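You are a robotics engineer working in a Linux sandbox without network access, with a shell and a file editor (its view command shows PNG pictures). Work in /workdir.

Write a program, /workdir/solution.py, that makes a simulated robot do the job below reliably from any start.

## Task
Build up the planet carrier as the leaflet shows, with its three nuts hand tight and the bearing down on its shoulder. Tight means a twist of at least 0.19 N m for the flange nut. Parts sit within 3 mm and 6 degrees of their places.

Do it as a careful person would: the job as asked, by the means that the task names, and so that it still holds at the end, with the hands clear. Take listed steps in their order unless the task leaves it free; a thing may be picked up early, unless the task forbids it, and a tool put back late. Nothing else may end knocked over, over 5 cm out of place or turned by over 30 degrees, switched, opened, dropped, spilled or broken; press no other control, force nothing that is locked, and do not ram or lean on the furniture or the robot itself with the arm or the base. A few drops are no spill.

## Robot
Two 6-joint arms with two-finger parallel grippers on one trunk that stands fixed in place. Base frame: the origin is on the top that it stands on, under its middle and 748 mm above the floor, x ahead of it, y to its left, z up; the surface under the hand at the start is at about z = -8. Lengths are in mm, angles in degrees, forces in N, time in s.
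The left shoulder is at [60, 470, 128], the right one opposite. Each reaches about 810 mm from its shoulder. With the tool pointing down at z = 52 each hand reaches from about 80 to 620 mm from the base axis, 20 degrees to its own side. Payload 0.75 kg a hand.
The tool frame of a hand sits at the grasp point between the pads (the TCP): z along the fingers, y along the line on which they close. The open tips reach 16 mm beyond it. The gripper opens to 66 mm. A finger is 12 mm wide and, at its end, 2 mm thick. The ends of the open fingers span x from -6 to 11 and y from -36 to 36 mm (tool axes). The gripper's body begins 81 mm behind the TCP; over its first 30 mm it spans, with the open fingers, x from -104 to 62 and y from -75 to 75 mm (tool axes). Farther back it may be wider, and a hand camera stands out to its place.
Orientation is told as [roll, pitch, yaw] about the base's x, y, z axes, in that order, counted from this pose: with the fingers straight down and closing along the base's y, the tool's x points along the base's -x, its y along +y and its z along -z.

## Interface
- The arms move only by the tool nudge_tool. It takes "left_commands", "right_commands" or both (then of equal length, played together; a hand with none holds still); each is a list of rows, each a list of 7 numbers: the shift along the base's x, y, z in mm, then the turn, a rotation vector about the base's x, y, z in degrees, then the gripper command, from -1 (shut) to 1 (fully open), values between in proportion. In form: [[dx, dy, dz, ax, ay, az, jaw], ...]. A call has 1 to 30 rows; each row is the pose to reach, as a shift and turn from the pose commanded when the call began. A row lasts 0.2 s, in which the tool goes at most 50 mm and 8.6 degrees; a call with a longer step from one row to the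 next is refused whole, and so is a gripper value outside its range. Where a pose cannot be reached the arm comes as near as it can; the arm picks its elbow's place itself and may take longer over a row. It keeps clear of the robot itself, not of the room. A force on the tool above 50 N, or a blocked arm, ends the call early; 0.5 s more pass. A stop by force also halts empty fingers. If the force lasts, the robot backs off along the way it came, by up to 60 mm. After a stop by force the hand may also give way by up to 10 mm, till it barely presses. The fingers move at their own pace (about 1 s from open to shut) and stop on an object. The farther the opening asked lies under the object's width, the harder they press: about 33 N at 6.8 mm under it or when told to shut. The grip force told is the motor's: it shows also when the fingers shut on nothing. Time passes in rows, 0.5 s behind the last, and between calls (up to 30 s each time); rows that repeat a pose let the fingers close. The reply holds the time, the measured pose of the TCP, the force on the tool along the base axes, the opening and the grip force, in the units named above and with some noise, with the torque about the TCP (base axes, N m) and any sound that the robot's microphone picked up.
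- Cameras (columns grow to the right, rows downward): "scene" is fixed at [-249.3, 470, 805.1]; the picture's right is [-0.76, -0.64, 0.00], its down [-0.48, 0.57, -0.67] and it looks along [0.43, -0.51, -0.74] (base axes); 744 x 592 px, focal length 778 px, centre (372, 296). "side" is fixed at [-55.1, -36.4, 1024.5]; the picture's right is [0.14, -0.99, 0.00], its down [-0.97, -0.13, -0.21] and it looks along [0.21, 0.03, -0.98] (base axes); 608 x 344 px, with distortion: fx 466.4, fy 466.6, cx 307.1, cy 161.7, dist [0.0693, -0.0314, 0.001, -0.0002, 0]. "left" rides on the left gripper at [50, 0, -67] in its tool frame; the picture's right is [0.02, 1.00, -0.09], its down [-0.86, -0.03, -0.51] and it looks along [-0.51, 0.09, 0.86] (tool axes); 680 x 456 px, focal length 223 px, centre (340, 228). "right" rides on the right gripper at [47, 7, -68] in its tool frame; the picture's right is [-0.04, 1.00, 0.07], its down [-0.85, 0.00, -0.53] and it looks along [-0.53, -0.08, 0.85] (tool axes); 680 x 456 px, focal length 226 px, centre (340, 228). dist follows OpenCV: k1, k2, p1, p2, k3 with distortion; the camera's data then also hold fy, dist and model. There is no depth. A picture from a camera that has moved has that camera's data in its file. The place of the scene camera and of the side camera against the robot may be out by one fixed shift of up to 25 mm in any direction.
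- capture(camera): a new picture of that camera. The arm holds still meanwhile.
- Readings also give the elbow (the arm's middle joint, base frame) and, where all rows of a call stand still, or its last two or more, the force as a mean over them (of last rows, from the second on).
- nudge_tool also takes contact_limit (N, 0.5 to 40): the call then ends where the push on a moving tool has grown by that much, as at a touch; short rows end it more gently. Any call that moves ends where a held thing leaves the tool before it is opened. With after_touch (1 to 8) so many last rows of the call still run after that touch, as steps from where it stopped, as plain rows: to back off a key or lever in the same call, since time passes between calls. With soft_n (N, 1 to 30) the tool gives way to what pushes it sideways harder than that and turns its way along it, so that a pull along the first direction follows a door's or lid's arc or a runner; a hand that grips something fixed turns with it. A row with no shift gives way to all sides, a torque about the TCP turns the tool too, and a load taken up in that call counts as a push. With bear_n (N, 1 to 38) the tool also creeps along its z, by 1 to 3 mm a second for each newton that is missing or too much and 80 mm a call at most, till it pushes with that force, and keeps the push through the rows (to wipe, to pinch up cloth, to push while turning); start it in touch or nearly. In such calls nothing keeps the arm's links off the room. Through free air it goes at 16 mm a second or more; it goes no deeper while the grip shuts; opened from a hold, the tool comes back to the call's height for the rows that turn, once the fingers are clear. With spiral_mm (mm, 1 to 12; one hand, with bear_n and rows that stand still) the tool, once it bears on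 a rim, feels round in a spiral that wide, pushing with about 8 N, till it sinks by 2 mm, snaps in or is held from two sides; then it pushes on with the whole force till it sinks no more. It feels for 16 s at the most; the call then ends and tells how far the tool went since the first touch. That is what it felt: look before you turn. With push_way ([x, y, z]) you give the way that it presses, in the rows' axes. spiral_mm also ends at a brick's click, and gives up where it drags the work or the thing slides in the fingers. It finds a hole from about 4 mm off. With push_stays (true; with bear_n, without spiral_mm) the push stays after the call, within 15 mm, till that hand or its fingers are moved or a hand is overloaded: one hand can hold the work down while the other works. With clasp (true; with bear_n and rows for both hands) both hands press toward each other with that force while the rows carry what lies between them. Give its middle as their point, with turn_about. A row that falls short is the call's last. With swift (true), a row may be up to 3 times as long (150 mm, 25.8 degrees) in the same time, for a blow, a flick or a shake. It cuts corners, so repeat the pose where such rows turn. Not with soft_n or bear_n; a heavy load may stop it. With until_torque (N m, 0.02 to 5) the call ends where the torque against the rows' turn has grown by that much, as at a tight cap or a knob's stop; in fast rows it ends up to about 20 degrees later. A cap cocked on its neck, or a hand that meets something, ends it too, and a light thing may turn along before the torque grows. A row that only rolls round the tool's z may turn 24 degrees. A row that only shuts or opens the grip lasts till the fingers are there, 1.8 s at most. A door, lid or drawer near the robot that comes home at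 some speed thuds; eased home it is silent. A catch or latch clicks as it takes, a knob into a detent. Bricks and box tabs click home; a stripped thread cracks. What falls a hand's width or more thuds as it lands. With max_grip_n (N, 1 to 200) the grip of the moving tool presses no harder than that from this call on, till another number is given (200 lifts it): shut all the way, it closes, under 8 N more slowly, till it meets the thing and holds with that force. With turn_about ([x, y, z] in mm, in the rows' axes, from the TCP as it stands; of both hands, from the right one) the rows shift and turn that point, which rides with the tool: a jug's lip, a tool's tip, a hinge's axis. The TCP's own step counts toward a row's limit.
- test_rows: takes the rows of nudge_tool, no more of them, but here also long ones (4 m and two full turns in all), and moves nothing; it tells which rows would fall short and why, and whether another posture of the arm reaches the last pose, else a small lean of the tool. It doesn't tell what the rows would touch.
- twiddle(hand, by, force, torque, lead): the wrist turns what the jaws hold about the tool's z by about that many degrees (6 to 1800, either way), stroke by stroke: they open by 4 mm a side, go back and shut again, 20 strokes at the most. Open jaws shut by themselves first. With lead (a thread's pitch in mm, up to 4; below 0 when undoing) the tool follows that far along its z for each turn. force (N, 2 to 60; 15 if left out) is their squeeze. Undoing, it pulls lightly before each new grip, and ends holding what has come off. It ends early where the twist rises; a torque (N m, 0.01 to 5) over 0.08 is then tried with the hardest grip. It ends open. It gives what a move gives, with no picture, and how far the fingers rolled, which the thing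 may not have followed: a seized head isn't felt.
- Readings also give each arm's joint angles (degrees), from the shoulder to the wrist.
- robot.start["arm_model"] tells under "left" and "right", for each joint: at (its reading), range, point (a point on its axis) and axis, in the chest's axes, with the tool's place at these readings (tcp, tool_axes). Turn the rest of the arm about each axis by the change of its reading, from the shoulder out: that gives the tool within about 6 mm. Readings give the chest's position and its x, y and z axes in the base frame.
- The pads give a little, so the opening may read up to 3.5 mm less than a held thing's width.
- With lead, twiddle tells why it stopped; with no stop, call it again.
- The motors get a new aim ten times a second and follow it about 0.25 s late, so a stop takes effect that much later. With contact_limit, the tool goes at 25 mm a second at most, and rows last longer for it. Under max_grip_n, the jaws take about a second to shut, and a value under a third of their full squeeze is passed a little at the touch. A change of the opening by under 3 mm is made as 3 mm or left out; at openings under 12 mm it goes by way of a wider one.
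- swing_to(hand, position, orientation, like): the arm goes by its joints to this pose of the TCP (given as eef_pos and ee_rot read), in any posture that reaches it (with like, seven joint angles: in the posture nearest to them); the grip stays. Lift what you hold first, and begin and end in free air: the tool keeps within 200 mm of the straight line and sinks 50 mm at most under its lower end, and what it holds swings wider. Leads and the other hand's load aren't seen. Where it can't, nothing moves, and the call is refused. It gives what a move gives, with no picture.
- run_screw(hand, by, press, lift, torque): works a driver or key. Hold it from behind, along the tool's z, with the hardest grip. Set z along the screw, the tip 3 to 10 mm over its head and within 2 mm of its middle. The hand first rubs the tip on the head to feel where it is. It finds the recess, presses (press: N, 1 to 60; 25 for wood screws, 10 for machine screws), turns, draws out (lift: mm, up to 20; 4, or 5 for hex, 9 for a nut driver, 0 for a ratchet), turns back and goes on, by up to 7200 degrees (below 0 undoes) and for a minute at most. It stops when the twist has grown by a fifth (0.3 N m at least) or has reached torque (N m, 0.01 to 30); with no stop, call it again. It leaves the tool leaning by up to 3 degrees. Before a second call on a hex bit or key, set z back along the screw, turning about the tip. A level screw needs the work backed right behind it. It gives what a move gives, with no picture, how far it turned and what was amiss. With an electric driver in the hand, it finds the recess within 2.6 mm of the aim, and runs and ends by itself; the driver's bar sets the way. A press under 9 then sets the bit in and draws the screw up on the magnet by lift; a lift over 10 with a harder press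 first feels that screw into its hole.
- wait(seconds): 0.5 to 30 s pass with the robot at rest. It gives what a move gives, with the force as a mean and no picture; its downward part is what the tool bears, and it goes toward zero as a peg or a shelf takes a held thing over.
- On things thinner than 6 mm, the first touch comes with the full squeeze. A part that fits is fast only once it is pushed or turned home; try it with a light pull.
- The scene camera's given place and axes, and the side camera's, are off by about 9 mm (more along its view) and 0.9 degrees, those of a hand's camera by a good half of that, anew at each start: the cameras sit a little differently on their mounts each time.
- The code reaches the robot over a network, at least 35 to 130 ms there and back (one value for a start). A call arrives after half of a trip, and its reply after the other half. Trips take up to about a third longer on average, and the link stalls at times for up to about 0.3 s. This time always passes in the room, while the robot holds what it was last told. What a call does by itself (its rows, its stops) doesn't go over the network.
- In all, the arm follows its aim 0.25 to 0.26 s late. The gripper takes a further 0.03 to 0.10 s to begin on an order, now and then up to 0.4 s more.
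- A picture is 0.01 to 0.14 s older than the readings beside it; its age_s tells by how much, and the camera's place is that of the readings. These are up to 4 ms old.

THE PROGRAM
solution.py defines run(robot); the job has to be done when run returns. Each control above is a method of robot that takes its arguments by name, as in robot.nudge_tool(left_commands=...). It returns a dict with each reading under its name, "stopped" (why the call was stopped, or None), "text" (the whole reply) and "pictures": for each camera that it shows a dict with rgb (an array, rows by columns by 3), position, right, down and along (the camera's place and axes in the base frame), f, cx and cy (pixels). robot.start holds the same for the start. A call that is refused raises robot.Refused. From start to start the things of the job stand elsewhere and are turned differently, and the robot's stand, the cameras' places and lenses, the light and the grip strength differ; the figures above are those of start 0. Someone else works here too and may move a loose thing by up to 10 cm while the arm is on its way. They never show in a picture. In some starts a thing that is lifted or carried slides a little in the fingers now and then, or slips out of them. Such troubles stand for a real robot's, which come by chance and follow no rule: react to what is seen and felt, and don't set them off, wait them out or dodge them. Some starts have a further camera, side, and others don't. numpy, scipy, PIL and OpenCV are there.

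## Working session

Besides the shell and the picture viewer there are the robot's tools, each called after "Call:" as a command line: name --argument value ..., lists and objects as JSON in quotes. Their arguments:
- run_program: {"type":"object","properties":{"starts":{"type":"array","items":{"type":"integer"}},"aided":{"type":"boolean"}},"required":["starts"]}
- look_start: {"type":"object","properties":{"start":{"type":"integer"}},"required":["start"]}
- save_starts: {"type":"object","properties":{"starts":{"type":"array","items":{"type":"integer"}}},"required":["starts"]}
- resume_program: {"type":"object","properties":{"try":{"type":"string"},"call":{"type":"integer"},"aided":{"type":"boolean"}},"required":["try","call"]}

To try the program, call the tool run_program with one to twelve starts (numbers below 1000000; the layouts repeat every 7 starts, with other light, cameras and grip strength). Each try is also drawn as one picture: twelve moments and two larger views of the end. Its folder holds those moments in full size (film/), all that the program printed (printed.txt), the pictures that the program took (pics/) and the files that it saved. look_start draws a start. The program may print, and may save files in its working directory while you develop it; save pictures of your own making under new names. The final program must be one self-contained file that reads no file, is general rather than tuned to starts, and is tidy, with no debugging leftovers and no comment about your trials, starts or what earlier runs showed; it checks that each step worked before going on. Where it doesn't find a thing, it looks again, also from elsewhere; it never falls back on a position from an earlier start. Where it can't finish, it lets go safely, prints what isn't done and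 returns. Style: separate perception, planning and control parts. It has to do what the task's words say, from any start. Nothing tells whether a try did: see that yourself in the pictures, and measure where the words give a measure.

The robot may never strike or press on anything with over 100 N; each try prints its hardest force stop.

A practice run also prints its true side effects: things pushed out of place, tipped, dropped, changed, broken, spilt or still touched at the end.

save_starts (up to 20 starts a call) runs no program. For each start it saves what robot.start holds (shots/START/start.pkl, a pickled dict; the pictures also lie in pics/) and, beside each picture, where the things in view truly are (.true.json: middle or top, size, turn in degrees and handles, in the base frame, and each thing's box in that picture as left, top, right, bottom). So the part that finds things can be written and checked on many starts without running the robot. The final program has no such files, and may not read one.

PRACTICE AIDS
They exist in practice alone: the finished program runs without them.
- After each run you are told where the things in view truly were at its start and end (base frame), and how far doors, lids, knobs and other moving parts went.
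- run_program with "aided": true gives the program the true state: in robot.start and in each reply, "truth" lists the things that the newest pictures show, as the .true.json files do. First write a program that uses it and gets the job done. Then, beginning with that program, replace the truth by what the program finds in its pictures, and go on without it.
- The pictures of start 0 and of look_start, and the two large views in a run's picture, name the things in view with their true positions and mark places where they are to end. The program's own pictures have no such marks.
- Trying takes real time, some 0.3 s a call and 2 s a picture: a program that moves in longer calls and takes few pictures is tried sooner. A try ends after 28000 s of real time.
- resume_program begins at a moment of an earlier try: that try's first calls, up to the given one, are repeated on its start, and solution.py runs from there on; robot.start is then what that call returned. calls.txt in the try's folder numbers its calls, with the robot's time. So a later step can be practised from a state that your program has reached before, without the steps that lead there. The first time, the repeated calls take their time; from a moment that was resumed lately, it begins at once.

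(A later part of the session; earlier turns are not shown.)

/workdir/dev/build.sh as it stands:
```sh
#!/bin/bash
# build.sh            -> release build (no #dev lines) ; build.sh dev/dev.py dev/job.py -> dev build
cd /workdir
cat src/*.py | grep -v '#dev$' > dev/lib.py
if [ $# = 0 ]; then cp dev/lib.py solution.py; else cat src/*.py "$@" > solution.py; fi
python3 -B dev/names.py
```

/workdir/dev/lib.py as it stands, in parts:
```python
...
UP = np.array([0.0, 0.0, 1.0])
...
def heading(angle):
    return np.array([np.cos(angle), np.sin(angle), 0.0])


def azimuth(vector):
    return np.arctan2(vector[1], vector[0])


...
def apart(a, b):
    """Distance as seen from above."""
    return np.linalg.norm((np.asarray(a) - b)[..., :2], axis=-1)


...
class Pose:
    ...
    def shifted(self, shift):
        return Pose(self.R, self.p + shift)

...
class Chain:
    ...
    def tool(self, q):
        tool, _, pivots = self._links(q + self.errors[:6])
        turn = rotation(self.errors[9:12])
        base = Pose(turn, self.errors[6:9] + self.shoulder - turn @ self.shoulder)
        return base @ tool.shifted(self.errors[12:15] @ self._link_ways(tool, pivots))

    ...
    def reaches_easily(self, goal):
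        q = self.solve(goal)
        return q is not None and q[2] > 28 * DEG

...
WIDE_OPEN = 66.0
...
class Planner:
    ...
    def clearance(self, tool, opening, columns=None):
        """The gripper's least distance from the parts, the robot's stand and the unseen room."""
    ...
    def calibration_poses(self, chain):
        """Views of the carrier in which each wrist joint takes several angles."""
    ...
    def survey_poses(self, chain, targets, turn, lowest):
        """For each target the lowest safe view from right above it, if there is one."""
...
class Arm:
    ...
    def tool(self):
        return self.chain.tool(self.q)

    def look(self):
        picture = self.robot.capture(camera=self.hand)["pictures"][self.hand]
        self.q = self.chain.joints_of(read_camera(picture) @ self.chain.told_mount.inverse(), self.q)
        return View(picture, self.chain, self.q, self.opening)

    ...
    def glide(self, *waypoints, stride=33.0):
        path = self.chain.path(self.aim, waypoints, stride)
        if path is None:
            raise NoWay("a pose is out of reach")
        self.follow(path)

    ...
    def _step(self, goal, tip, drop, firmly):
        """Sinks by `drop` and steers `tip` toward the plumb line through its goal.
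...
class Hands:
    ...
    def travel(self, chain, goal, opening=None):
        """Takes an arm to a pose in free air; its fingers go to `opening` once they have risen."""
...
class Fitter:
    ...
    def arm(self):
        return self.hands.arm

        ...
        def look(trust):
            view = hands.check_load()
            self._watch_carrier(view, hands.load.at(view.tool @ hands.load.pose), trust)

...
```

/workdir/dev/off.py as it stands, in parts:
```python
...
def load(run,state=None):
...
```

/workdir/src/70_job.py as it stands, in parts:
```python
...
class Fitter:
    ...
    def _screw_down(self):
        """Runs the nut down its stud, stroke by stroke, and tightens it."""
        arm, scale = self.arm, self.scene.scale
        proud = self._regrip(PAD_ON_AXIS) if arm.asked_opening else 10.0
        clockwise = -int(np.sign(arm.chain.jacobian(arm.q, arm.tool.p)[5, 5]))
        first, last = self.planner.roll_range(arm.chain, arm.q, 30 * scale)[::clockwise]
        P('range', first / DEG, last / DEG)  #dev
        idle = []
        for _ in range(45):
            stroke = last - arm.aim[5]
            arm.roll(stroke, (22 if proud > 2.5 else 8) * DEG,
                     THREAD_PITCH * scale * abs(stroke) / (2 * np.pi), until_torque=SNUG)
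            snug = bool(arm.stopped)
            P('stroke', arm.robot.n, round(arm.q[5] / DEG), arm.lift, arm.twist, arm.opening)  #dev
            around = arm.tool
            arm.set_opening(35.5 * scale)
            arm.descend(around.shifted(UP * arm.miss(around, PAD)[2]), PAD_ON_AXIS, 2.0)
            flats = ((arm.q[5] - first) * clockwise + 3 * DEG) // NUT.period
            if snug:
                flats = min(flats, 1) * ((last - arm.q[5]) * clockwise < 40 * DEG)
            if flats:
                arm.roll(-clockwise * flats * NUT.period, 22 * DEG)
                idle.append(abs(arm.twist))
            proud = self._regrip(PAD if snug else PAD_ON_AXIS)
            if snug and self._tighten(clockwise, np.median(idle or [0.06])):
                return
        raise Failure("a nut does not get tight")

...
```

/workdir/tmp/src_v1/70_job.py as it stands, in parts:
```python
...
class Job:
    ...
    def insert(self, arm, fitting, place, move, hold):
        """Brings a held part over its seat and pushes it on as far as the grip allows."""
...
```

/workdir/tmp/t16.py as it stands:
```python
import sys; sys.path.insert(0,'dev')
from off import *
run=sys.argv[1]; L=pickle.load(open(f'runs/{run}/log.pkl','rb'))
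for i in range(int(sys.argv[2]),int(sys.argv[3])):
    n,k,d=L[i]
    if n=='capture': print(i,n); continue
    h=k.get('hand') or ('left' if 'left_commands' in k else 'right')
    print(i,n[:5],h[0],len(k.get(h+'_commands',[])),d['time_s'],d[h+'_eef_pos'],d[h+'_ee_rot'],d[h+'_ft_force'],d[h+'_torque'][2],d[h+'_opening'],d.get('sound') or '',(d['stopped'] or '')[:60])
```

```bash
cd /workdir; python - <<'E'
import pickle,numpy as np
L=pickle.load(open('/workdir/runs/023_start16/log.pkl','rb'))
cmd={h:np.array(L[0][2][h+'_eef_pos']) for h in('left','right')}; shown=0
for i,(n,k,d) in enumerate(L):
    if n=='swing_to': cmd[k['hand']]=np.array(k['position'])
    if n=='nudge_tool':
        h='left' if 'left_commands' in k else 'right'
        rows=np.array(k[h+'_commands']); cmd[h]=cmd[h]+rows[-1,:3]
        if d.get('stopped'): cmd[h]=np.array(d[h+'_eef_pos'])
        e=d[h+'_eef_pos']-cmd[h]
        if 680<i<700 or 2244<i<2252: print(i,h,len(rows),rows[-1,:3].round(),e.round(),d[h+'_eef_pos'],d[h+'_ft_force'],d['time_s'],d['stopped'],[k for k in d if ' ' in k and 'chest' not in k and 'joint' not in k])
print(L[686][2]['text'])
E
sed -n 275,299p runs/023_start16/dbg.txt | cut -c1-120
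```

```text
681 left 2 [ 0. -1. -4.] [ 2. -7. 20.] [197.7, -33.1, 47.4] [0.1, 1.9, 21.1] 764.7 None []
682 left 2 [ -2.   6. -15.] [  4. -12.  35.] [197.9, -33.0, 47.3] [-1.2, 4.8, 31.0] 765.7 None []
683 left 2 [-1.  2. -5.] [  5. -14.  40.] [198.0, -33.0, 47.3] [-0.1, 0.4, 33.9] 766.6 None []
684 left 2 [-0.  1. -2.] [  5. -15.  41.] [198.0, -33.0, 47.1] [0.1, 5.1, 32.1] 767.7 None []
685 left 2 [-0.  2. -4.] [  5. -17.  45.] [198.0, -33.0, 47.1] [1.2, 0.1, 41.4] 768.9 None []
686 left 4 [  7. -20.  65.] [ -2.   4. -20.] [197.2, -31.5, 47.1] [0.7, -2.0, -0.9] 770.4 None []
687 left 4 [-0. -0. 28.] [ -2.   6. -25.] [197.4, -30.1, 69.7] [0.1, 0.9, -2.5] 771.8 None []
688 left 3 [0. 0. 0.] [ -1.   6. -24.] [197.7, -30.1, 71.1] [-0.7, 0.6, -2.2] 773.4 None ['left_mean force', 'right_mean force']
690 left 14 [-14. 328. 105.] [ -3.   1. -10.] [182.2, 293.4, 190.3] [-1.3, -0.6, -1.9] 777.6 None ['left_mean force', 'right_mean force']
691 right 2 [ 0.  0. -0.] [-4. -3. -8.] [183.4, -294.4, 190.3] [-0.3, -1.0, -1.9] 778.6 None ['left_mean force', 'right_mean force']
692 right 16 [ -8. 336. -96.] [ -2.  -3. -14.] [177.2, 41.5, 88.6] [-2.6, -8.0, -1.7] 782.4 None []
694 right 7 [  20. -106.    0.] [ -5.  -2. -19.] [194.3, -63.4, 83.6] [2.2, 6.2, -0.9] 784.5 None []
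696 right 7 [80. 71.  0.] [ -6.  -3. -14.] [273.5, 6.7, 89.3] [-3.9, -7.8, -1.2] 786.6 None []
698 right 2 [0. 0. 1.] [ -6.  -2. -14.] [273.6, 7.1, 89.9] [-3.7, -7.9, -0.4] 788.8 None []
699 right 10 [ -74. -241.  -29.] [-5. -0. -5.] [200.2, -232.1, 70.4] [-1.0, 0.1, 2.7] 791.3 None []
2245 right 2 [ 0.  0. -1.] [-6. -9. 22.] [76.3, -307.5, 16.6] [0.7, 0.3, 1.8] 2595.3 None []
2246 right 2 [ 0.  0. -1.] [-6. -9. 23.] [76.3, -307.5, 16.6] [0.7, 0.5, 1.5] 2596.3 None []
2247 right 2 [ 0.  0. -1.] [-6. -9. 24.] [76.3, -307.5, 16.6] [-0.2, -0.2, 1.4] 2597.3 None []
2248 right 2 [ 0.  0. -1.] [-6. -9. 26.] [76.3, -307.5, 16.6] [-0.3, -0.1, 0.7] 2598.3 None []
2249 right 2 [ 0.  0. -1.] [ -6. -10.  27.] [76.3, -307.5, 16.6] [0.2, 0.8, 1.0] 2599.3 None []
2250 right 2 [ 0.  0. -1.] [ -6. -10.  29.] [76.3, -307.5, 16.6] [0.5, -0.1, 0.7] 2600.2 None []
2251 right 2 [ 0.  0. -1.] [ -6. -10.  30.] [76.3, -307.5, 16.6] [0.5, -0.1, 1.7] 2601.2 None []
time_s: 770.4
left_eef_pos: [197.2, -31.5, 47.1]
left_ee_rot: [0.3, 2.1, -42.0]
left_ft_force: [0.7, -2.0, -0.9]
left_torque: [-0.14, 0.02, 0.03]
left_opening: 32.0
left_grasp_force: 0.8
left_joint angles: [74.4, 39.4, 0.0, 65.1, 0.9, 77.5, 32.1]
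left_elbow: [124.0, 242.0, 322.0]
right_eef_pos: [183.4, -294.4, 190.3]
right_ee_rot: [-0.1, 1.7, 53.8]
right_ft_force: [0.5, -1.6, 0.1]
right_torque: [0.05, 0.01, 0.05]
right_opening: 30.0
right_grasp_force: 0.1
right_joint angles: [54.9, -25.9, 0.0, 122.4, 0.0, 85.2, 1.0]
right_elbow: [16.2, -532.9, 424.1]
left joints allow a turn about the tool's z of: [200.0, -140.0]
chest position: [0.1, 0.0, 128.2]
chest axes: [[1.0, 0.0, 0.0], [0.0, 1.0, 0.0], [0.0, 0.0, 1.0]]
pressed 8.8
follow carrier [ 0.12  0.22 -0.1 ] 0.1 0.71 0.71
on_seat gear 7.29 0.7 0.2
follow carrier [-0.15 -0.34 -0.13] -0.1 0.69 0.69
on_seat gear 7.24 0.73 0.2
TAMP 7.244432014134585
  press [ 0.2 -0.  -0.9] 0.0 0.1 32.0
  press [ 0.6  0.5 -0.9] 2.0 1.2 32.0
  press [ 0.4  1.4 -2.4] 5.0 0.7 32.0
  press [ 0.4  1.4 -2.5] 4.0 1.2 32.0
  press [ 0.5  1.2 -4. ] 8.0 6.6 32.0
  press [ 0.5  1.2 -4. ] 7.0 5.5 32.0
  press [ 0.4  1.2 -4.7] 12.5 14.7 32.0
  press [  0.5   1.5 -10.7] 20.8 19.8 32.0
  press [  0.5   1.5 -10.7] 19.8 21.1 32.0
  press [  0.7   1.5 -10.8] 28.5 31.0 32.0
  press [  0.8   1.5 -10.8] 31.3 33.9 32.0
  press [  0.8   1.5 -11. ] 32.4 32.1 32.0
  press [  0.8   1.5 -11. ] 34.6 41.4 32.0
tamped [ 0.94  1.79 -8.05]
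follow carrier [-0.02 -0.    0.03] 0.0 0.7 0.7
on_seat gear -0.11 0.87 0.4
MOUNTED gear 689
refresh carrier [ 0.41  0.31 -0.33] 3 0.75
TAKE 699 right cover [ 207.79 -233.43   -5.7 ] [ 60.  -6. 129.  -0.  58. -37.]
```

```bash
cd /workdir; python tmp/t16.py 023_start16 2212 2290 | cut -c1-140 | awk 'NR<22 || NR>46'; python - <<'E'
import pickle,numpy as np
L=pickle.load(open('/workdir/runs/023_start16/log.pkl','rb'))
print(L[2250][2]['text'])
E
L=$(grep -n "TAKE 22[0-9][0-9]" runs/023_start16/dbg.txt | head -1 | cut -d: -f1); sed -n "${L},$((L+25))p" runs/023_start16/dbg.txt | cut -c1-120
```

```text
2212 swing l 0 2563.3 [185.8, 292.2, 197.2] [-2.0, 2.2, -56.0] [2.5, -2.7, 2.2] 0.01 32.3  
2213 nudge r 2 2564.3 [182.7, -294.8, 188.0] [-0.1, 2.4, 54.0] [-0.5, -1.5, -1.0] 0.03 32.0  
2214 nudge r 9 2566.7 [73.2, -309.4, 43.0] [-0.6, 1.8, 22.1] [0.8, 0.0, 1.3] 0.08 32.0  
2215 capture
2216 nudge r 2 2567.8 [74.0, -307.0, 37.8] [-0.2, 0.9, 22.1] [0.8, 1.6, 2.1] 0.02 32.0  
2217 nudge r 2 2568.8 [75.7, -307.1, 35.1] [-0.2, 0.4, 22.5] [0.0, 0.1, 2.2] 0.0 32.0  
2218 nudge r 2 2569.8 [76.3, -306.0, 33.1] [-0.1, 0.4, 22.4] [-1.2, 0.5, 1.3] 0.01 32.0  
2219 nudge r 2 2570.8 [75.9, -306.8, 32.1] [-0.2, 0.4, 22.4] [-0.4, 0.4, 2.8] -0.01 32.0  
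2220 nudge r 2 2571.8 [77.4, -307.1, 30.1] [-0.3, 0.0, 21.4] [-0.5, -0.1, 0.3] 0.02 32.0  
2221 nudge r 2 2572.8 [76.3, -306.1, 28.3] [-0.1, 0.3, 21.9] [-1.2, 0.2, 0.8] -0.05 32.0  
2222 capture
2223 nudge r 2 2573.8 [76.4, -306.2, 23.7] [-0.2, 0.3, 21.7] [1.3, 0.2, 1.8] 0.06 32.0  
2224 nudge r 2 2574.8 [76.2, -307.0, 20.1] [-0.2, 0.3, 21.7] [0.7, 0.7, 2.3] 0.1 32.0  
2225 nudge r 2 2575.8 [76.6, -306.6, 18.1] [0.1, 0.1, 21.0] [0.1, 0.6, 1.4] -0.02 32.0  
2226 nudge r 2 2576.8 [76.3, -307.4, 16.7] [0.1, 0.2, 21.0] [-0.3, 0.1, 1.7] 0.03 32.0  
2227 nudge r 2 2577.7 [76.3, -307.4, 16.6] [0.0, 0.2, 21.0] [0.4, -0.4, 1.5] 0.01 32.0  
2228 nudge r 2 2578.7 [76.3, -307.4, 16.6] [0.0, 0.2, 21.0] [0.4, 0.1, 1.7] 0.05 32.0  
2229 nudge r 2 2579.7 [76.3, -307.4, 16.6] [0.0, 0.2, 21.0] [0.6, -0.7, 1.5] 0.04 32.0  
2230 nudge r 2 2580.7 [76.3, -307.4, 16.6] [0.0, 0.2, 21.0] [0.6, 1.0, 1.1] 0.07 32.0  
2231 nudge r 2 2581.6 [76.3, -307.4, 16.6] [0.0, 0.2, 21.0] [-0.9, -0.9, 2.5] 0.04 32.0  
2232 nudge r 2 2582.6 [76.3, -307.4, 16.6] [0.0, 0.2, 21.0] [1.2, -0.5, 0.9] 0.05 32.0  
2258 nudge r 2 2608.0 [76.3, -307.5, 16.6] [0.0, 0.2, 21.0] [-0.2, -0.6, 1.6] 0.04 32.0  
2259 nudge r 2 2609.0 [76.3, -307.5, 16.6] [0.0, 0.2, 21.0] [0.1, -0.5, 0.3] 0.05 32.0  
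2260 nudge r 2 2610.0 [76.3, -307.5, 16.6] [0.0, 0.2, 21.0] [-0.2, 0.2, 1.7] 0.02 32.0  
2261 nudge r 2 2611.0 [76.3, -307.5, 16.6] [0.0, 0.2, 21.0] [0.3, -0.4, 0.7] 0.03 32.0  
2262 nudge r 2 2612.0 [76.3, -307.5, 16.6] [0.0, 0.2, 21.0] [0.5, 0.5, 1.0] 0.08 32.0  
2263 nudge r 5 2613.6 [74.5, -309.2, 144.3] [-1.0, 0.7, 20.8] [0.1, -0.1, -2.5] -0.04 32.0  
2264 nudge r 13 2616.8 [20.0, -280.4, 143.8] [-2.7, 16.8, 97.4] [1.0, -1.7, -1.1] -0.06 66.0  
2265 capture
2266 nudge r 9 2619.3 [52.6, -383.4, 262.5] [-2.5, 16.9, 83.8] [-0.3, 0.6, -2.2] 0.03 66.0  
2267 capture
2268 nudge r 9 2621.8 [125.8, -287.8, 147.2] [-2.4, 15.8, 68.2] [0.2, 0.2, 0.8] 0.1 66.0  
2269 capture
2270 nudge r 8 2624.1 [17.0, -281.9, 144.1] [-2.6, 16.7, 99.0] [1.2, -2.6, -0.8] 0.02 66.0  
2271 capture
2272 nudge r 9 2626.6 [51.0, -384.5, 263.6] [-2.5, 16.7, 84.6] [-0.8, 0.2, -3.0] 0.02 66.0  
2273 capture
2274 nudge r 9 2629.2 [122.0, -288.3, 147.2] [-2.5, 16.1, 69.1] [0.2, -0.8, 1.0] -0.01 66.0  
2275 capture
2276 nudge r 7 2633.6 [20.8, -279.6, 143.6] [-2.5, 16.8, 98.0] [0.5, -1.8, -1.2] 0.06 66.0  
2277 capture
2278 nudge r 9 2636.1 [52.4, -382.6, 262.7] [-2.7, 16.6, 83.4] [-0.2, 0.1, -1.9] -0.04 66.0  
2279 capture
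2280 nudge r 9 2638.6 [126.6, -286.6, 147.4] [-2.5, 15.9, 68.1] [0.4, -0.3, 1.2] -0.01 66.0  
2281 capture
2282 nudge r 2 2641.5 [126.6, -286.6, 147.4] [-2.5, 15.9, 68.1] [-0.8, -0.3, -0.3] 0.02 66.0  
2283 nudge r 13 2644.7 [57.0, -187.9, 142.9] [-1.3, 27.2, 163.5] [1.2, -3.4, -1.2] -0.09 31.0  
2284 nudge r 13 2647.9 [-0.6, -105.6, 89.0] [-2.0, 34.8, -121.5] [-0.4, -0.1, 2.2] -0.02 31.0  
2285 capture
2286 nudge r 2 2648.9 [8.0, -92.8, 80.2] [1.1, 35.6, -117.9] [1.2, -3.2, -0.1] -0.11 31.0  
2287 nudge r 2 2649.9 [6.5, -85.1, 75.5] [0.9, 35.4, -118.7] [1.2, -3.2, 0.4] 0.03 31.0  
2288 nudge r 2 2650.9 [7.5, -86.7, 69.5] [0.7, 34.3, -121.1] [0.7, -2.6, 1.6] 0.04 31.0  
2289 nudge r 2 2651.8 [6.9, -89.0, 63.3] [0.1, 33.0, -123.0] [0.7, -1.9, 1.9] 0.03 31.0  
time_s: 2600.2
left_eef_pos: [185.8, 292.3, 197.2]
left_ee_rot: [-1.9, 2.2, -56.0]
left_ft_force: [1.8, -0.9, 1.5]
left_torque: [0.02, 0.09, 0.0]
left_opening: 32.3
left_grasp_force: 0.0
left_joint angles: [53.1, -25.0, 0.0, 120.5, 1.8, 86.9, -3.1]
left_elbow: [16.0, 528.1, 425.0]
right_eef_pos: [76.3, -307.5, 16.6]
right_ee_rot: [0.0, 0.2, 21.0]
right_ft_force: [0.5, -0.1, 0.7]
right_torque: [-0.04, 0.03, -0.01]
right_opening: 32.0
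right_grasp_force: 0.1
right_joint angles: [84.0, -20.0, 0.0, 155.5, 0.3, 44.6, 62.7]
right_elbow: [54.8, -515.9, 430.1]
right joints allow a turn about the tool's z of: [0.0, -100.0]
chest position: [0.1, 0.0, 128.2]
chest axes: [[1.0, 0.0, 0.0], [0.0, 1.0, 0.0], [0.0, 0.0, 1.0]]
TAKE 2214 right nut [  78.25 -304.59   -5.98] [ 84. -25. 152.   2.  54.  61.]
follow nut [-0.01 -0.13  0.1 ] 1.1 0.84 0.84
follow nut [-0.08  0.06  0.03] -1.0 0.84 0.84
FAILURE 2262 the fingers met something beside the nut
refresh bearing [ 0.04 -0.18  0.34] 2 0.88
refresh nut [ 0.28 -0.23  0.01] 2 0.83
scan nut [([78.0, -305.0, 1.0], 0, 12, 0.75), ([78.0, -305.0, 0.0], 180, 180, 0.59), ([76.0, -305.0, 5.0], 101, -37, 0.2
  scan 28 took 2 7 3
scan nut [([78.0, -305.0, 1.0], 0, 54, 0.73), ([78.0, -305.0, 0.0], 180, 172, 0.5), ([79.0, -304.0, 5.0], 101, -162, 0.2
  scan 29 took 0 1 3
FOUND 2281 nut [  78.25 -304.75    0.7 ] 0
  truth [-2.3 -0.2 -1.7] 0
HELP 16.99439773772592 30.99439773772592 [-1.6033261174632777e-16, 32.0, -121.07516305226504] [0.0, 32.0, -59.9999999999
TAKE 2284 right nut [ 10.33 -82.61  -6.21] [113.  -3. 129. -45.  39. -94.]
follow nut [-0.22  0.2   0.3 ] -1.8 0.8 0.79
follow nut [-0.15 -0.12  0.04] 0.2 0.81 0.8
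shut [-0.16  1.04  0.91] -0.7943977377259195
follow nut [-0.18  0.22  0.03] 0.7 0.75 0.75
PUT 2309 [189.19 112.75  13.61] [ 68.  36.  72.  35.  58. 113.]
  press [-0.   0.3 -0.5] 0.0 0.6 16.2
  press [ 0.8 -0.8 -5.3] 2.0 1.0 16.2
  press [ 0.9 -0.4 -8.6] 1.0 2.2 16.2
  press [  1.5   0.5 -10.5] 0.0 1.3 16.2
  press [  0.8  -0.3 -13.8] 2.0 2.9 16.2
  press [  0.2   0.7 -13.7] 1.0 4.1 16.2
  press [ -0.5   1.  -13.6] 2.0 6.1 16.2
```

```bash
cd /workdir; cat src/20_kin.py; grep -n "TAKE\|FAIL\|MOUNTED" runs/023_start16/dbg.txt | tail -14 | cut -c1-140
```

```text
# ==================================================================================================
# Kinematics
# ==================================================================================================

MOVING_JOINTS = [0, 1, 3, 4, 5, 6]
FINGERS_DOWN = np.diag([-1.0, 1.0, -1.0])


def tool_pose(position, yaw, lean=0.0, roll=0.0):
    """The tool pointing down; a positive lean turns its camera's view downward."""
    turn = rotation(UP * yaw) @ rotation((0, lean, 0)) @ rotation((roll, 0, 0))
    return Pose(turn @ FINGERS_DOWN, position)


def read_tool(reply, hand):
    roll, pitch, yaw = np.radians(reply[hand + "_ee_rot"])
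    return tool_pose(reply[hand + "_eef_pos"], yaw, pitch, roll)


def told_angles(tool):
    """Roll, pitch and yaw in degrees, as the robot tells them."""
    turn = tool.R @ FINGERS_DOWN
    return np.degrees([np.arctan2(turn[2, 1], turn[2, 2]), -np.arcsin(turn[2, 0]),
                       azimuth(turn[:, 0])]).tolist()


def read_camera(picture):
    axes = np.column_stack([picture["right"], picture["down"], picture["along"]])
    return Pose(rotation(rotation_vector(axes)), picture["position"])


class Chain:
    """One arm: where its motors say that the tool is, and where it truly is.

    `errors` holds the difference: six joint zeros, the base's shift and turn, three link lengths,
    and the camera's shift and turn on the tool.
    """

    ERROR_SPREAD = np.repeat([0.4 * DEG, 2.5 * DEG, 3.0, 0.3 * DEG, 0.5, 5.0, 0.4 * DEG], 3)

    def __init__(self, model, chest):
        self.axes = unit(np.array(model["axis"])[MOVING_JOINTS])
        self.pivots = np.array(model["point"])[MOVING_JOINTS] + chest
        self.rest = np.radians(model["at"])[MOVING_JOINTS]
        self.limits = np.radians(model["range"])[MOVING_JOINTS]
        self.limits[1, 0] = -55 * DEG  # leaning farther back, the arm meets its own stand
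        self.rest_tool = Pose(rotation(rotation_vector(np.transpose(model["tool_axes"]))),
                              np.add(model["tcp"], chest))
        self.shoulder = self.pivots[1]
        self.errors = np.zeros(len(self.ERROR_SPREAD))
        self.told_mount = None

    def _links(self, q):
        placed, axes, pivots = Pose.upright((0, 0, 0)), [], []
        for axis, pivot, angle in zip(self.axes, self.pivots, q - self.rest):
            axes.append(placed.R @ axis)
            pivots.append(placed.apply(pivot))
            turn = rotation(axis * angle)
            placed = placed @ Pose(turn, pivot - turn @ pivot)
        return placed @ self.rest_tool, np.array(axes), np.array(pivots)

    @staticmethod
    def _link_ways(tool, pivots):
        return unit(np.array([pivots[2] - pivots[1], pivots[4] - pivots[2], tool.p - pivots[4]]))

    def told_tool(self, q):
        return self._links(q)[0]

    def tool(self, q):
        tool, _, pivots = self._links(q + self.errors[:6])
        turn = rotation(self.errors[9:12])
        base = Pose(turn, self.errors[6:9] + self.shoulder - turn @ self.shoulder)
        return base @ tool.shifted(self.errors[12:15] @ self._link_ways(tool, pivots))

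    def mount(self):
        return self.told_mount.stepped(self.errors[15:])

    def camera(self, q):
        return self.tool(q) @ self.mount()

    def jacobian(self, q, point):
        _, axes, pivots = self._links(q + self.errors[:6])
        return swing(axes, pivots + self.errors[6:9], point)

    def error_jacobian(self, q):
        """How the camera shifts and turns with each of the errors."""
        tool, axes, pivots = self._links(q + self.errors[:6])
        eye = tool.apply(self.mount().p)
        return np.hstack([swing(axes, pivots, eye), slide(np.eye(3)),
                          swing(np.eye(3), self.shoulder, eye), slide(self._link_ways(tool, pivots)),
                          slide(tool.R.T), swing(tool.R.T, eye, eye)])

    def joints_of(self, told, angles):
        """Joint angles, sharpened by the tool's pose as read."""
        tool, axes, pivots = self._links(angles)
        weight = np.repeat([1.0, 1 / DEG], 3)
        rows = np.vstack([swing(axes, pivots, tool.p) * weight[:, None], np.eye(6) / DEG])
        wanted = np.r_[tool.step_to(told) * weight, np.zeros(6)]
        return angles + np.linalg.lstsq(rows, wanted, rcond=None)[0]

    def solve(self, goal, seed=None):
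        """Joint angles that truly put the tool at `goal`, or None if there are none."""
        q = self._first_guess(goal) if seed is None else seed.copy()
        for _ in range(25):
            tool = self.tool(q)
            miss = tool.step_to(goal)
            if np.abs(miss[:3]).max() < 0.02 and np.abs(miss[3:]).max() < 0.01 * DEG:
                within = (q > self.limits[:, 0] + 3 * DEG) & (q < self.limits[:, 1] - 3 * DEG)
                return q if within.all() else None
            step = np.linalg.lstsq(self.jacobian(q, tool.p), miss, rcond=None)[0]
            q = q + step / max(1.0, np.abs(step).max() / 0.4)
            q[5] = wrap(q[5])
        return None

    def reaches_easily(self, goal):
        q = self.solve(goal)
        return q is not None and q[2] > 28 * DEG

    def path(self, q, waypoints, stride):
        """Joint angles along straight lines through the waypoints; None if one is out of reach."""
        path = []
        for goal in waypoints:
            start, end = self.tool(q), self.solve(goal)
            if end is None:
                return None
            spun = (end - q)[[0, 5]] @ np.sign(self._links(q)[1][[0, 5], 2])
            spun += wrap(goal.yaw - start.yaw - spun)
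            tipped = rotation_vector(rotation(-UP * spun) @ goal.R @ start.R.T)
            count = 1 + int(max(np.linalg.norm(goal.p - start.p) / stride,
                                np.linalg.norm(tipped + UP * spun) / (7.5 * DEG)))
            for share in np.arange(1, count) / count:
                pose = Pose(rotation(UP * spun * share) @ rotation(tipped * share) @ start.R,
                            start.p + share * (goal.p - start.p))
                blend = q + share * (end - q)
                on_line = self.solve(pose, blend)
                path.append(blend if on_line is None else on_line)
            path.append(end)
            q = end
        return path

    def _first_guess(self, goal):
        q = np.radians([0.0, 10.0, 100.0, 0.0, 70.0, 0.0])
        swung = azimuth(goal.p - self.shoulder) - azimuth(self.told_tool(q).p - self.shoulder)
        q[0] = wrap(swung) * self.axes[0, 2]
        tool, axes, _ = self._links(q)
        q[5] = wrap(goal.yaw - tool.yaw) * np.sign(axes[5, 2])
        return q


762:TAKE 2040 right nut [  26.28 -220.9    -6.11] [ 98.  -8. 137.   1.  52.  88.]
781:TAKE 2087 left nut [230.7   59.9   -6.05] [67. 24. 92.  2. 66. 25.]
848:MOUNTED nut 2210
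850:TAKE 2214 right nut [  78.25 -304.59   -5.98] [ 84. -25. 152.   2.  54.  61.]
853:FAILURE 2262 the fingers met something beside the nut
863:TAKE 2284 right nut [ 10.33 -82.61  -6.21] [113.  -3. 129. -45.  39. -94.]
882:TAKE 2346 left nut [183.72 118.91  -6.08] [ 70.  12. 111.   2.  60.   7.]
949:MOUNTED nut 2462
951:TAKE 2466 right nut [  78.25 -304.75   -5.8 ] [ 89. -31. 145.  -2.  70.   7.]
970:TAKE 2537 left nut [245.34  59.55  -6.12] [65. 25. 91.  2. 66. 23.]
1094:MOUNTED nut 2722
1096:TAKE 2726 right bearing [ 273.08 -345.91   -6.13] [ 35. -16. 135.  -5.  63. -44.]
1114:TAKE 2787 left bearing [230.13  31.13  -6.49] [68. 29. 84.  2. 69.  2.]
1148:MOUNTED bearing 2858
```

```bash
cd /workdir; cp -r src tmp/src_ctx6; python - <<'E'
import sys; sys.path.insert(0,'dev'); from ed import F
f=F('50')
f('''def home(chain):''','''def sag(chain, tool):
    """The shift by which the aim must lie above a pose that the tool is to reach in free air."""
    return UP * apart(tool.p, chain.shoulder) / 28


def home(chain):''')
f('''        return self.clearance(tool, WIDE_OPEN) > 12 and chain.reaches_easily(tool)''',
'''        return (self.clearance(tool, WIDE_OPEN) > 12
                and chain.reaches_easily(tool.shifted(sag(chain, tool))))''')
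f('''[(150, 5, 0), (108, -8, 14), (125, 20, -14), (105, 0, 0),
                                    (135, 16, 16), (115, -6, -16)]''','''[(140, 5, 0), (108, -8, 14), (120, 20, -14), (105, 0, 0),
                                    (128, 16, 16), (112, -6, -16)]''')
f('''+ [15]) + 10
        best, best_clearance = None, -np.inf
''','''+ [15]) + 15
        best, best_clearance, goal = None, -np.inf, goal.shifted(sag(chain, goal))
''')
f('''tool.shifted(bulge * np.sin(phase) * heading(azimuth(tool.p)))''','''tool.shifted(bulge * np.sin(phase) * heading(azimuth(tool.p)) - sag(chain, tool))''')
f('''            path = chain.path(q, tools + [goal], 1.3 * stride)
''','''            aims = [tool.shifted(sag(chain, tool)) for tool in tools]
            path = chain.path(q, aims + [goal], 1.3 * stride)
''')
f('''columns[:, 3] + 18, -np.inf''','''columns[:, 3] + 28, -np.inf''')
f=F('60')
f('''                break
            if self.lift - unloaded > 9.0:
                return False
            if height < 1.0:
                tolerance += 0.08
            drop = np.clip(height / 3, 1.5, 8) if height >= 1.0 else 0.6 * height
            self._step(goal, tip, drop, height > 10 or off > 2.5)
        return True
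''','''                return True
            if self.lift - unloaded > 9.0:
                return False
            if height < 1.0:
                tolerance += 0.08
            drop = np.clip(height / 3, 1.5, 12) if height >= 1.0 else 0.6 * height
            self._step(goal, tip, drop, height > 10 or off > 2.5)
        self.aim, self.aim_is_sure = self.q + lead, False  # the robot has held its aim back
        return False
''')
f('''        unloaded = self.lift
        for _ in range(40):
            miss''','''        unloaded, lead = self.lift, self.aim - self.q
        for _ in range(40):
            miss''')
f=F('70')
f('''        for count, pose in enumerate(self.planner.calibration_poses(chain)):
            if count:
                self.hands.arm.glide(pose)
            else:
                self.hands.travel(chain, pose)
            view = self.hands.arm.look()
''','''        for view in self._views(chain, self.planner.calibration_poses(chain)):
''')
f('''    def _survey(self, chain, targets, turn=0, lowest=140):
        views = []
        for pose in self.planner.survey_poses(chain, targets, turn, lowest):
            with contextlib.suppress(NoWay):
                views.append(self.hands.travel(chain, pose, WIDE_OPEN).look())
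        return views
''','''    def _views(self, chain, poses):
        for pose in poses:
            with contextlib.suppress(NoWay):
                yield self.hands.travel(chain, pose, WIDE_OPEN).look()

    def _survey(self, chain, targets, turn=0, lowest=130):
        return list(self._views(chain, self.planner.survey_poses(chain, targets, turn, lowest)))
''')
f('lowest=110','lowest=102')
E
dev/build.sh dev/dev.py dev/job.py; cat tmp/feas.py; cat dev/job.py dev/drop.py; cat dev/off.py
```

```text
import sys; sys.path.insert(0,'dev')
from off import *
for k in map(int,sys.argv[1:]):
    st,ch,S,T=shot(k); Pl=Planner(S); t0=time.time(); out=[]; nm={c:h[0] for h,c in ch.items()}
    lf=[e for e in T.values() if e['name']=='leaflet'][0]; LP=Pose.upright((*lf['centre'][:2],S.table),(lf['yaw']+90)*DEG); W,D,H=lf['size']
    def lead(c,path,w):
        m=1e9
        for q in path:
            p=LP.inverse().apply(c.tool(q).apply(gripper_points(w)))
            d=-(p[:,0]+D/2)*np.sin(55*DEG)+p[:,2]*np.cos(55*DEG)
            m=min(m,np.maximum.reduce([d,np.abs(p[:,1])-W/2,p[:,2]-H]).min())
        return m
    Q={c:c.solve(home(c)) for c in ch.values()}
    allp=S.parts; S.parts=allp[:1]
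    for c in ch.values():
        cal=list(Pl.calibration_poses(c)); sv=Pl.survey_poses(c,Lookout._own_half(c),0,140); q=Q[c]; m=1e9
        for p in cal+sv:
            path=Pl.route(c,q,p,66,None,33.); q=path[-1]; m=min(m,lead(c,path,66))
        out.append('cal%d sv%d h%d L%d'%(len(cal),len(sv),max(p.p[2] for p in sv),m))
    S.parts=allp; LM=[]
    def go(m,end):
        c=m.chain; g=m.part.pose@m.grip; w=m.opening
        p1=Pl.route(c,Q[c],g.shifted(UP*45),w,None,33.)
        c1=min(Pl.clearance(c.tool(q),w) for q in p1)
        S.parts.remove(m.part); ld=m.part.at(m.grip.inverse())
        p2=Pl.route(c,c.solve(g),m.release.shifted(UP*end),m.part.width,ld,20.); Q[c]=p2[-1]
        c2=min(Pl.clearance(c.tool(q),m.part.width) for q in p2); LM.append(lead(c,p1+p2+[c.solve(g),c.solve(m.release)],w))
        lean=round(180-g.tilt/DEG)
        if apart(g.p,c.shoulder)<230 and abs(c.solve(g)[5])>.2: out.append('{r%d q%d}'%(apart(g.p,c.shoulder),c.solve(g)[5]/DEG))
        return '%s%s%s'%(nm[c],'/%d'%lean if lean else '', '(c%d,%d,r%d,%d)'%(c1,c2,len(p1),len(p2)) if min(c1,c2)<5 or max(len(p1),len(p2))>36 else '')
    for f in LEAFLET:
        out.append(f.shape.name)
        for pl in f.places:
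            seated=S.seated(f,pl)
            if not S.loose(f.shape): out.append('none'); continue
            m=Pl.plan_mounting(S.loose(f.shape),seated)
            if m is None:
                m=next(filter(None,(Pl.plan_rescue(p,seated) for p in S.loose(f.shape))),None)
                if m is None: out.append('STUCK%s'%[p.pose.p[:2].tolist() for p in S.loose(f.shape)]); S.parts.remove(S.loose(f.shape)[0]); continue
                out.append('shift:'+go(m,36)+'o%d t%.0f'%(m.opening-m.width,(m.release@m.grip.inverse()).tilt/DEG)); m.part.pose=m.release@m.grip.inverse(); S.parts.append(m.part)
                m=Pl.plan_mounting(S.loose(f.shape),seated)
            out.append(go(m,36+(f.entry-f.seat)))
            if f.shape is NUT:
                a,b=Pl.roll_range(m.chain,m.chain.solve(m.release.shifted(UP*9)),30*S.scale); out[-1]+='[%d]'%((b-a)/DEG)
            S.note_mounted(f,pl)
    print(k,' '.join(out),'L%d %.0fs'%(min(LM),time.time()-t0),flush=True)
def dev_bearings(J,W,V):
    S=J.scene; savestate(J.hands)
    for p in S.parts: P('found',p.shape.name,p.pose.p,round(agreement(p,[v for v in V+W if v.faces(p)],S.parts),2))
    P('scale',S.scale,'table',S.table,'n',len(W),len(V),'call',len(LOG)-1)
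    for a in J.hands.arms: P('errs',errs(a.chain))
    P('misfit',np.array([S.misfit(w) for w in W]))
    if len(S.parts)<15: print('only',len(S.parts))
SCANS=[];MOUNTED=[]
def dev_found(J,part,views):
    for v in views[:1]: draw(v,[part]+J.scene.parts,'found')
    T=[e for e in (J.hands.arm.robot.truth or []) if e['name'].split()[-1]==part.shape.name]
    if T:
        e=min(T,key=lambda e:np.linalg.norm(np.subtract(e['centre'],part.middle)))
        P('  truth',np.subtract(e['centre'],part.middle).round(1),e.get('tilt'))
_scan=Scene.scan
def scan(s,shape,views,tiles,least):
    t=time.process_time(); r=_scan(s,shape,views,tiles,least)
    SCANS.append((shape.name,[v.n for v in views],tiles,least,[(p.shape.name,p.pose.R,p.pose.p) for p in s.parts],list(MOUNTED),[(p.pose.R,p.pose.p) for p in r]))
    pickle.dump(SCANS,open('scans.pkl','wb')); P('  scan',len(SCANS)-1,'took',round(time.process_time()-t),len(tiles),len(views)); return r
Scene.scan=scan
_nm=Scene.note_mounted
def nm(s,f,place): _nm(s,f,place); MOUNTED.append((LEAFLET.index(f),place)); P('MOUNTED',f.shape.name,len(LOG)-1)
Scene.note_mounted=nm
def main(robot):
    job_run(robot); P('DONE',time.process_time())
# dev only: lets parts go in mid-carry, to exercise the recovery
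DROP=dict(on=False,rng=None)
_ins=Fitter._insert
def ins(s,release):
    if DROP['rng'] is None: DROP['rng']=np.random.default_rng(int(abs(s.scene.scale)*1e7)%100000)
    DROP['on']=not getattr(s,'dropped',False) and DROP['rng'].random()<0.55
    s.dropped=True
    try: return _ins(s,release)
    finally: DROP['on']=False
Fitter._insert=ins
_fol=Arm.follow
def fol(s,path):
    if not DROP['on']: return _fol(s,path)
    DROP['on']=False
    k=int(DROP['rng'].integers(min(5,len(path)-2),len(path)-1)); path=(path+path[-1:]*3)[:k+3]
    if len(path)>28: _fol(s,path[:-20]); k-=len(path)-20; path=path[-20:]
    inner=s.robot.nudge_tool
    class R:
        Refused=s.robot.Refused
        @staticmethod
        def nudge_tool(**o):
            for row in o[s.hand+'_commands'][k:]: row[6]=min(1,2*(s.opening+18)/66-1)
            return inner(**o)
    keep,s.robot=s.robot,R
    try: s._send(path)
    finally: s.robot=keep
    P('DROP',len(LOG)-1,s.chain.tool(path[k]).p)
    raise Failure('dev drop')
Arm.follow=fol
"""offline helpers: load(run) -> L, chains, scene, mk(i) view of call i"""
import sys,pickle,time; sys.path.insert(0,'/workdir/dev')
from lib import *
from mont import mont
np.set_printoptions(precision=2,suppress=True,linewidth=220)
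SH={s.name:s for s in list(KIT)+[CARRIER]}
import glob,json
def load(run,state=None):
    L=pickle.load(open(f'/workdir/runs/{run}/log.pkl','rb')); st=L[0][2]
    A,table,scale,parts,model=pickle.load(open(f'/workdir/runs/{state or run}/state.pkl','rb'))[:5]
    ch={h:Chain(model[h],st['chest position']) for h in HANDS}; S=Scene(ch.values())
    for h,a in zip(HANDS,A): ch[h].errors=a[0]; ch[h].told_mount=Pose(a[1],a[2])
    S.table,S.scale=table,scale; S.parts=[Part(SH[n],Pose(R,p),scale) for n,R,p in parts]
    files=sorted((f for f in glob.glob(f'/workdir/runs/{run}/pics/*.png') if not f.split('/')[-1].startswith('000_')),key=lambda f:int(f.split('/')[-1].split('_')[0]))
    def qof(i,h):
        rd=next(d for _,_,d in L[i::-1] if 'left_eef_pos' in d)
        return ch[h].joints_of(read_tool(rd,h),np.radians(rd[h+'_joint angles'])[MOVING_JOINTS]),rd
    def mk(i):
        h=L[i][1]['camera']; q,rd=qof(i,h)
        pic=dict(L[i][2]['pictures'][h])
        if 'rgb' not in pic: pic['rgb']=cv2.imread(files[mk.all.index(i)])[...,::-1]
        v=View(pic,ch[h],q,rd[h+'_opening']); v.rgb=np.asarray(pic['rgb']); v.n=i; v.hand=h
        return v
    mk.q=qof; mk.all=[i for i,l in enumerate(L) if l[0]=='capture' and l[1]['camera'] in HANDS]
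    return L,ch,S,mk
def draw(view,parts,k=2,others=None,crop=None):
    im=cv2.resize(np.ascontiguousarray(view.rgb[...,::-1]),None,fx=k,fy=k,interpolation=cv2.INTER_CUBIC)
    for p in parts:
        pts,_=view.edges_of(p,parts if others is None else others)
        if len(pts):
            for u in (view.project(pts)+.5)*k-.5: cv2.circle(im,tuple(int(v) for v in np.round(u*8)),8,(0,255,0),-1,cv2.LINE_AA,3)
    if crop is not None:
        c,w=crop; u=(view.project(np.array(c))+.5)*k
        im=cv2.getRectSubPix(im,(w,w),(float(int(u[0]))+.5,float(int(u[1]))+.5))
    return im
def moves(L,ch,h,aim,qof):
    """per nudge of hand h: i, aim, q, tau (Nm)"""
    c=ch[h]; T=c.told_tool(aim); out=[]; e=c.errors
    for i,(n,k,d) in enumerate(L):
        if n=='nudge_tool' and h+'_commands' in k:
            r=np.array(k[h+'_commands'][-1]); T=T.stepped(np.r_[r[:3],r[3:6]*DEG]); q=qof(i,h)[0]
            c.errors=e*0; a=c.solve(T,q); J=c.jacobian(q,c.tool(q).p); c.errors=e
            tau=-J.T@np.r_[np.array(d[h+'_ft_force'])/1000,d[h+'_torque']]
            out.append((i,a,q,tau,J))
    return out

NAMES={'planet carrier':CARRIER,'carrier cover':COVER,'blue-sealed bearing':BEARING,'planet gear':GEAR,'flanged bush':BUSH,'flange nut':NUT,'planet pin':PIN}
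def shot(k):
    st=pickle.load(open(f'/workdir/shots/{k}/start.pkl','rb')); T={}
    for f in glob.glob(f'/workdir/shots/{k}/pics/*.true.json'):
        d=json.load(open(f))
        for e in d.get('things',d): T[tuple(e['centre'])]=e
    ch={h:Chain(st['arm_model'][h],st['chest position']) for h in HANDS}
    for h in HANDS: ch[h].told_mount=read_tool(st,h).inverse()@read_camera(st['pictures'][h])
    S=Scene(ch.values()); c=[e for e in T.values() if e['name']=='planet carrier'][0]
    S.scale=c['size'][0]/132.7; S.table=c['foot_top_z'][0]
    for n,sh in NAMES.items():
        S.parts+=[Part(sh,Pose.upright((*e['centre'][:2],S.table),(e['yaw']+90)*DEG),S.scale) for e in T.values() if e['name'].split()[-1]==n.split()[-1]]
    return st,ch,S,T

def scans(run):
    L,ch,S,mk=load(run); SC=pickle.load(open(f'/workdir/runs/{run}/scans.pkl','rb'))
    def setup(j):
        name,ids,tiles,least,parts,mounted,res=SC[j]
        S.parts=[Part(SH[n],Pose(R,p),S.scale) for n,R,p in parts]
        for fi,pl in mounted: S.note_mounted(LEAFLET[fi],pl)
        T={}
        for i in ids:
            for e in L[i][2].get('truth') or []:
                if e['name'].split()[-1]==name: T[tuple(e['centre'])]=e
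        return SH[name],[mk(i) for i in ids],np.array(tiles),least,list(T.values()),[Part(SH[name],Pose(*r),S.scale) for r in res]
    return L,ch,S,mk,SC,setup
```

```bash
cd /workdir; sed -i 's/(22 if proud > 2.5 else 8) \* DEG/(22 if proud > 2.2 else 5) * DEG/' src/70_job.py; sed -i 's/,0,140); q=Q/,0,130); q=Q/' tmp/feas.py; dev/build.sh dev/dev.py dev/job.py; nproc; (python tmp/feas.py 0 1 2 3 4 5 6 7 8 9 10 11 12 13 14 15 16 17 18 19 & python tmp/feas.py 21 23 24 25 27 28 29 30 31 32 33 34 37 44 51 58 65 72 79 86; wait) 2>&1 | cut -c1-250
```

```text
2
0 cal10 sv10 h122 L131 cal12 sv10 h122 L169 pin l l l bush l l l gear l l l cover r nut r[325] {r228 q-25} r[214] {r178 q22} r[325] bearing r L54 11s
21 cal9 sv10 h122 L104 cal12 sv10 h152 L156 pin l l l bush l l l gear l l l cover r nut r[325] {r228 q-25} r[214] {r178 q22} r[325] bearing r L54 12s
23 cal10 sv10 h123 L36 cal11 sv10 h123 L109 pin l l l bush l l l gear l l {r209 q-61} l cover r nut r[179] r[325] shift:r/32(c4,4,r38,42)o14 t0 r[330] bearing r L12 13s
1 cal7 sv10 h126 L162 cal14 sv10 h126 L153 pin l/8 shift:l/24o13 t0 r shift:l/16o13 t0 r bush r l l/8 gear r l l/8 cover r nut r[330] r[324] shift:r/16o14 t0 r[325] bearing r L81 24s
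24 cal11 sv10 h126 L78 cal12 sv10 h126 L105 pin l l l bush l l l gear l l l cover r nut r[330] r[329] {r162 q24} r[324] bearing {r173 q12} r L21 10s
2 cal11 sv10 h123 L38 cal12 sv10 h123 L114 pin l l l bush l l l gear l l {r209 q-61} l cover r nut r[179] r[325] shift:r/32(c4,4,r38,42)o14 t0 r[330] bearing r L12 15s
25 cal9 sv10 h121 L105 cal11 sv10 h121 L86 pin l l l bush l l shift:l/16o14 t0 l gear l l l cover r nut r[325] r[324] r[325] bearing r L33 16s
3 cal9 sv10 h126 L80 cal12 sv10 h126 L108 pin l l l bush l l l gear l l l cover r nut r[330] r[329] {r161 q24} r[324] bearing {r173 q12} r L21 10s
27 cal10 sv10 h154 L120 cal12 sv10 h124 L114 pin l l l bush l l l gear l l l cover r nut r[330] r[195] r[324] bearing r L25 12s
28 cal8 sv10 h122 L117 cal12 sv10 h122 L158 pin l l l bush l l l gear l l l cover r nut r[325] {r228 q-25} r[214] {r178 q22} r[325] bearing r L54 11s
4 cal10 sv10 h121 L90 cal10 sv10 h121 L84 pin l l l bush l l shift:l/16o14 t0 l gear l l l cover r nut r[325] r[324] r[325] bearing r L33 15s
5 cal11 sv10 h123 L130 cal10 sv10 h123 L144 pin l l l bush l l l gear l l l cover r nut shift:r/24o14 t0 l[330] r[325] r[325] bearing r L31 12s
6 cal10 sv10 h124 L121 cal12 sv10 h124 L115 pin l l l bush l l l gear l l l cover r nut r[330] r[195] r[324] bearing r L25 11s
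29 cal8 sv10 h126 L173 cal11 sv10 h126 L158 pin l/8 shift:l/24o13 t0 r shift:l/16o13 t0 r bush r l l/8 gear r l l/8 cover r nut r[330] r[324] shift:r/16o14 t0 r[325] bearing r L81 26s
7 cal10 sv10 h122 L109 cal12 sv10 h122 L164 pin l l l bush l l l gear l l l cover r nut r[325] {r228 q-25} r[214] {r178 q22} r[325] bearing r L54 12s
30 cal11 sv10 h123 L34 cal10 sv10 h123 L115 pin l l l bush l l l gear l l {r209 q-61} l cover r nut r[179] r[325] shift:r/32(c4,4,r38,42)o14 t0 r[330] bearing r L12 14s
31 cal10 sv10 h126 L91 cal12 sv10 h126 L107 pin l l l bush l l l gear l l l cover r nut r[330] r[329] {r162 q24} r[324] bearing {r173 q12} r L21 10s
8 cal8 sv10 h126 L172 cal13 sv10 h126 L159 pin l/8 shift:l/24o13 t0 r shift:l/16o13 t0 r bush r l l/8 gear r l l/8 cover r nut r[330] r[324] shift:r/16o14 t0 r[325] bearing r L81 25s
32 cal10 sv10 h121 L101 cal11 sv10 h121 L80 pin l l l bush l l shift:l/16o14 t0 l gear l l l cover r nut r[325] r[324] r[325] bearing r L33 15s
9 cal11 sv10 h123 L35 cal11 sv10 h123 L96 pin l l l bush l l l gear l l {r209 q-61} l cover r nut r[179] r[325] shift:r/32(c4,4,r38,42)o14 t0 r[330] bearing r L12 15s
33 cal11 sv10 h123 L105 cal10 sv10 h123 L144 pin l l l bush l l l gear l l l cover r nut shift:r/24o14 t0 l[330] r[325] r[325] bearing r L31 13s
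10 cal10 sv10 h126 L79 cal12 sv10 h126 L112 pin l l l bush l l l gear l l l cover r nut r[330] r[329] {r162 q24} r[324] bearing {r173 q12} r L21 11s
34 cal10 sv10 h124 L122 cal12 sv10 h124 L108 pin l l l bush l l l gear l l l cover r nut r[330] r[195] r[324] bearing r L25 11s
11 cal9 sv10 h121 L108 cal11 sv10 h121 L90 pin l l l bush l l shift:l/16o14 t0 l gear l l l cover r nut r[325] r[324] r[325] bearing r L33 15s
37 cal11 sv10 h123 L35 cal11 sv10 h123 L111 pin l l l bush l l l gear l l {r210 q-61} l cover r nut r[179] r[325] shift:r/32(c4,4,r38,42)o14 t0 r[330] bearing r L12 14s
12 cal12 sv10 h123 L102 cal10 sv10 h123 L156 pin l l l bush l l l gear l l l cover r nut shift:r/24o14 t0 l[330] r[325] r[325] bearing r L31 12s
44 cal9 sv10 h123 L33 cal11 sv10 h123 L100 pin l l l bush l l l gear l l {r209 q-61} l cover r nut r[179] r[325] shift:r/32(c4,4,r38,42)o14 t0 r[330] bearing r L12 14s
13 cal9 sv10 h124 L120 cal11 sv10 h154 L116 pin l l l bush l l l gear l l l cover r nut r[330] r[195] r[324] bearing r L25 10s
51 cal11 sv10 h123 L35 cal10 sv10 h123 L112 pin l l l bush l l l gear l l {r210 q-61} l cover r nut r[179] r[325] shift:r/32(c4,4,r38,42)o14 t0 r[330] bearing r L12 13s
14 cal10 sv10 h122 L105 cal13 sv10 h122 L170 pin l l l bush l l l gear l l l cover r nut r[325] {r228 q-25} r[214] {r178 q22} r[325] bearing r L54 11s
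58 cal10 sv10 h153 L28 cal11 sv10 h123 L104 pin l l l bush l l l gear l l {r209 q-61} l cover r nut r[179] r[325] shift:r/32(c4,4,r38,42)o14 t0 r[330] bearing r L12 12s
65 cal10 sv10 h123 L30 cal11 sv10 h123 L101 pin l l l bush l l l gear l l {r209 q-61} l cover r nut r[179] r[325] shift:r/32(c4,4,r38,42)o14 t0 r[330] bearing r L12 13s
15 cal8 sv10 h126 L168 cal12 sv10 h126 L154 pin l/8 shift:l/24o13 t0 r shift:l/16o13 t0 r bush r l l/8 gear r l l/8 cover r nut r[330] r[324] shift:r/16o14 t0 r[325] bearing r L81 24s
72 cal10 sv10 h123 L31 cal10 sv10 h123 L104 pin l l l bush l l l gear l l {r210 q-61} l cover r nut r[174] r[325] shift:r/32(c4,4,r38,42)o14 t0 r[330] bearing r L12 14s
16 cal10 sv10 h123 L33 cal11 sv10 h123 L100 pin l l l bush l l l gear l l {r209 q-61} l cover r nut r[179] r[325] shift:r/32(c4,4,r38,42)o14 t0 r[330] bearing r L12 14s
17 cal9 sv10 h126 L85 cal10 sv10 h126 L114 pin l l l bush l l l gear l l l cover r nut r[330] r[329] {r162 q24} r[324] bearing {r173 q12} r L21 10s
79 cal10 sv10 h123 L32 cal9 sv10 h123 L105 pin l l l bush l l l gear l l {r210 q-61} l cover r nut r[174] r[325] shift:r/32(c4,4,r38,42)o14 t0 r[330] bearing r L12 13s
86 cal10 sv10 h123 L47 cal11 sv10 h123 L97 pin l l l bush l l l gear l l {r209 q-61} l cover r nut r[179] r[325] shift:r/32(c4,4,r38,42)o14 t0 r[330] bearing r L12 13s
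18 cal11 sv10 h121 L95 cal11 sv10 h121 L87 pin l l l bush l l shift:l/16o14 t0 l gear l l l cover r nut r[325] r[324] r[325] bearing r L33 15s
19 cal11 sv10 h123 L99 cal10 sv10 h123 L149 pin l l l bush l l l gear l l l cover r nut shift:r/24o14 t0 l[330] r[325] r[325] bearing r L31 12s
```

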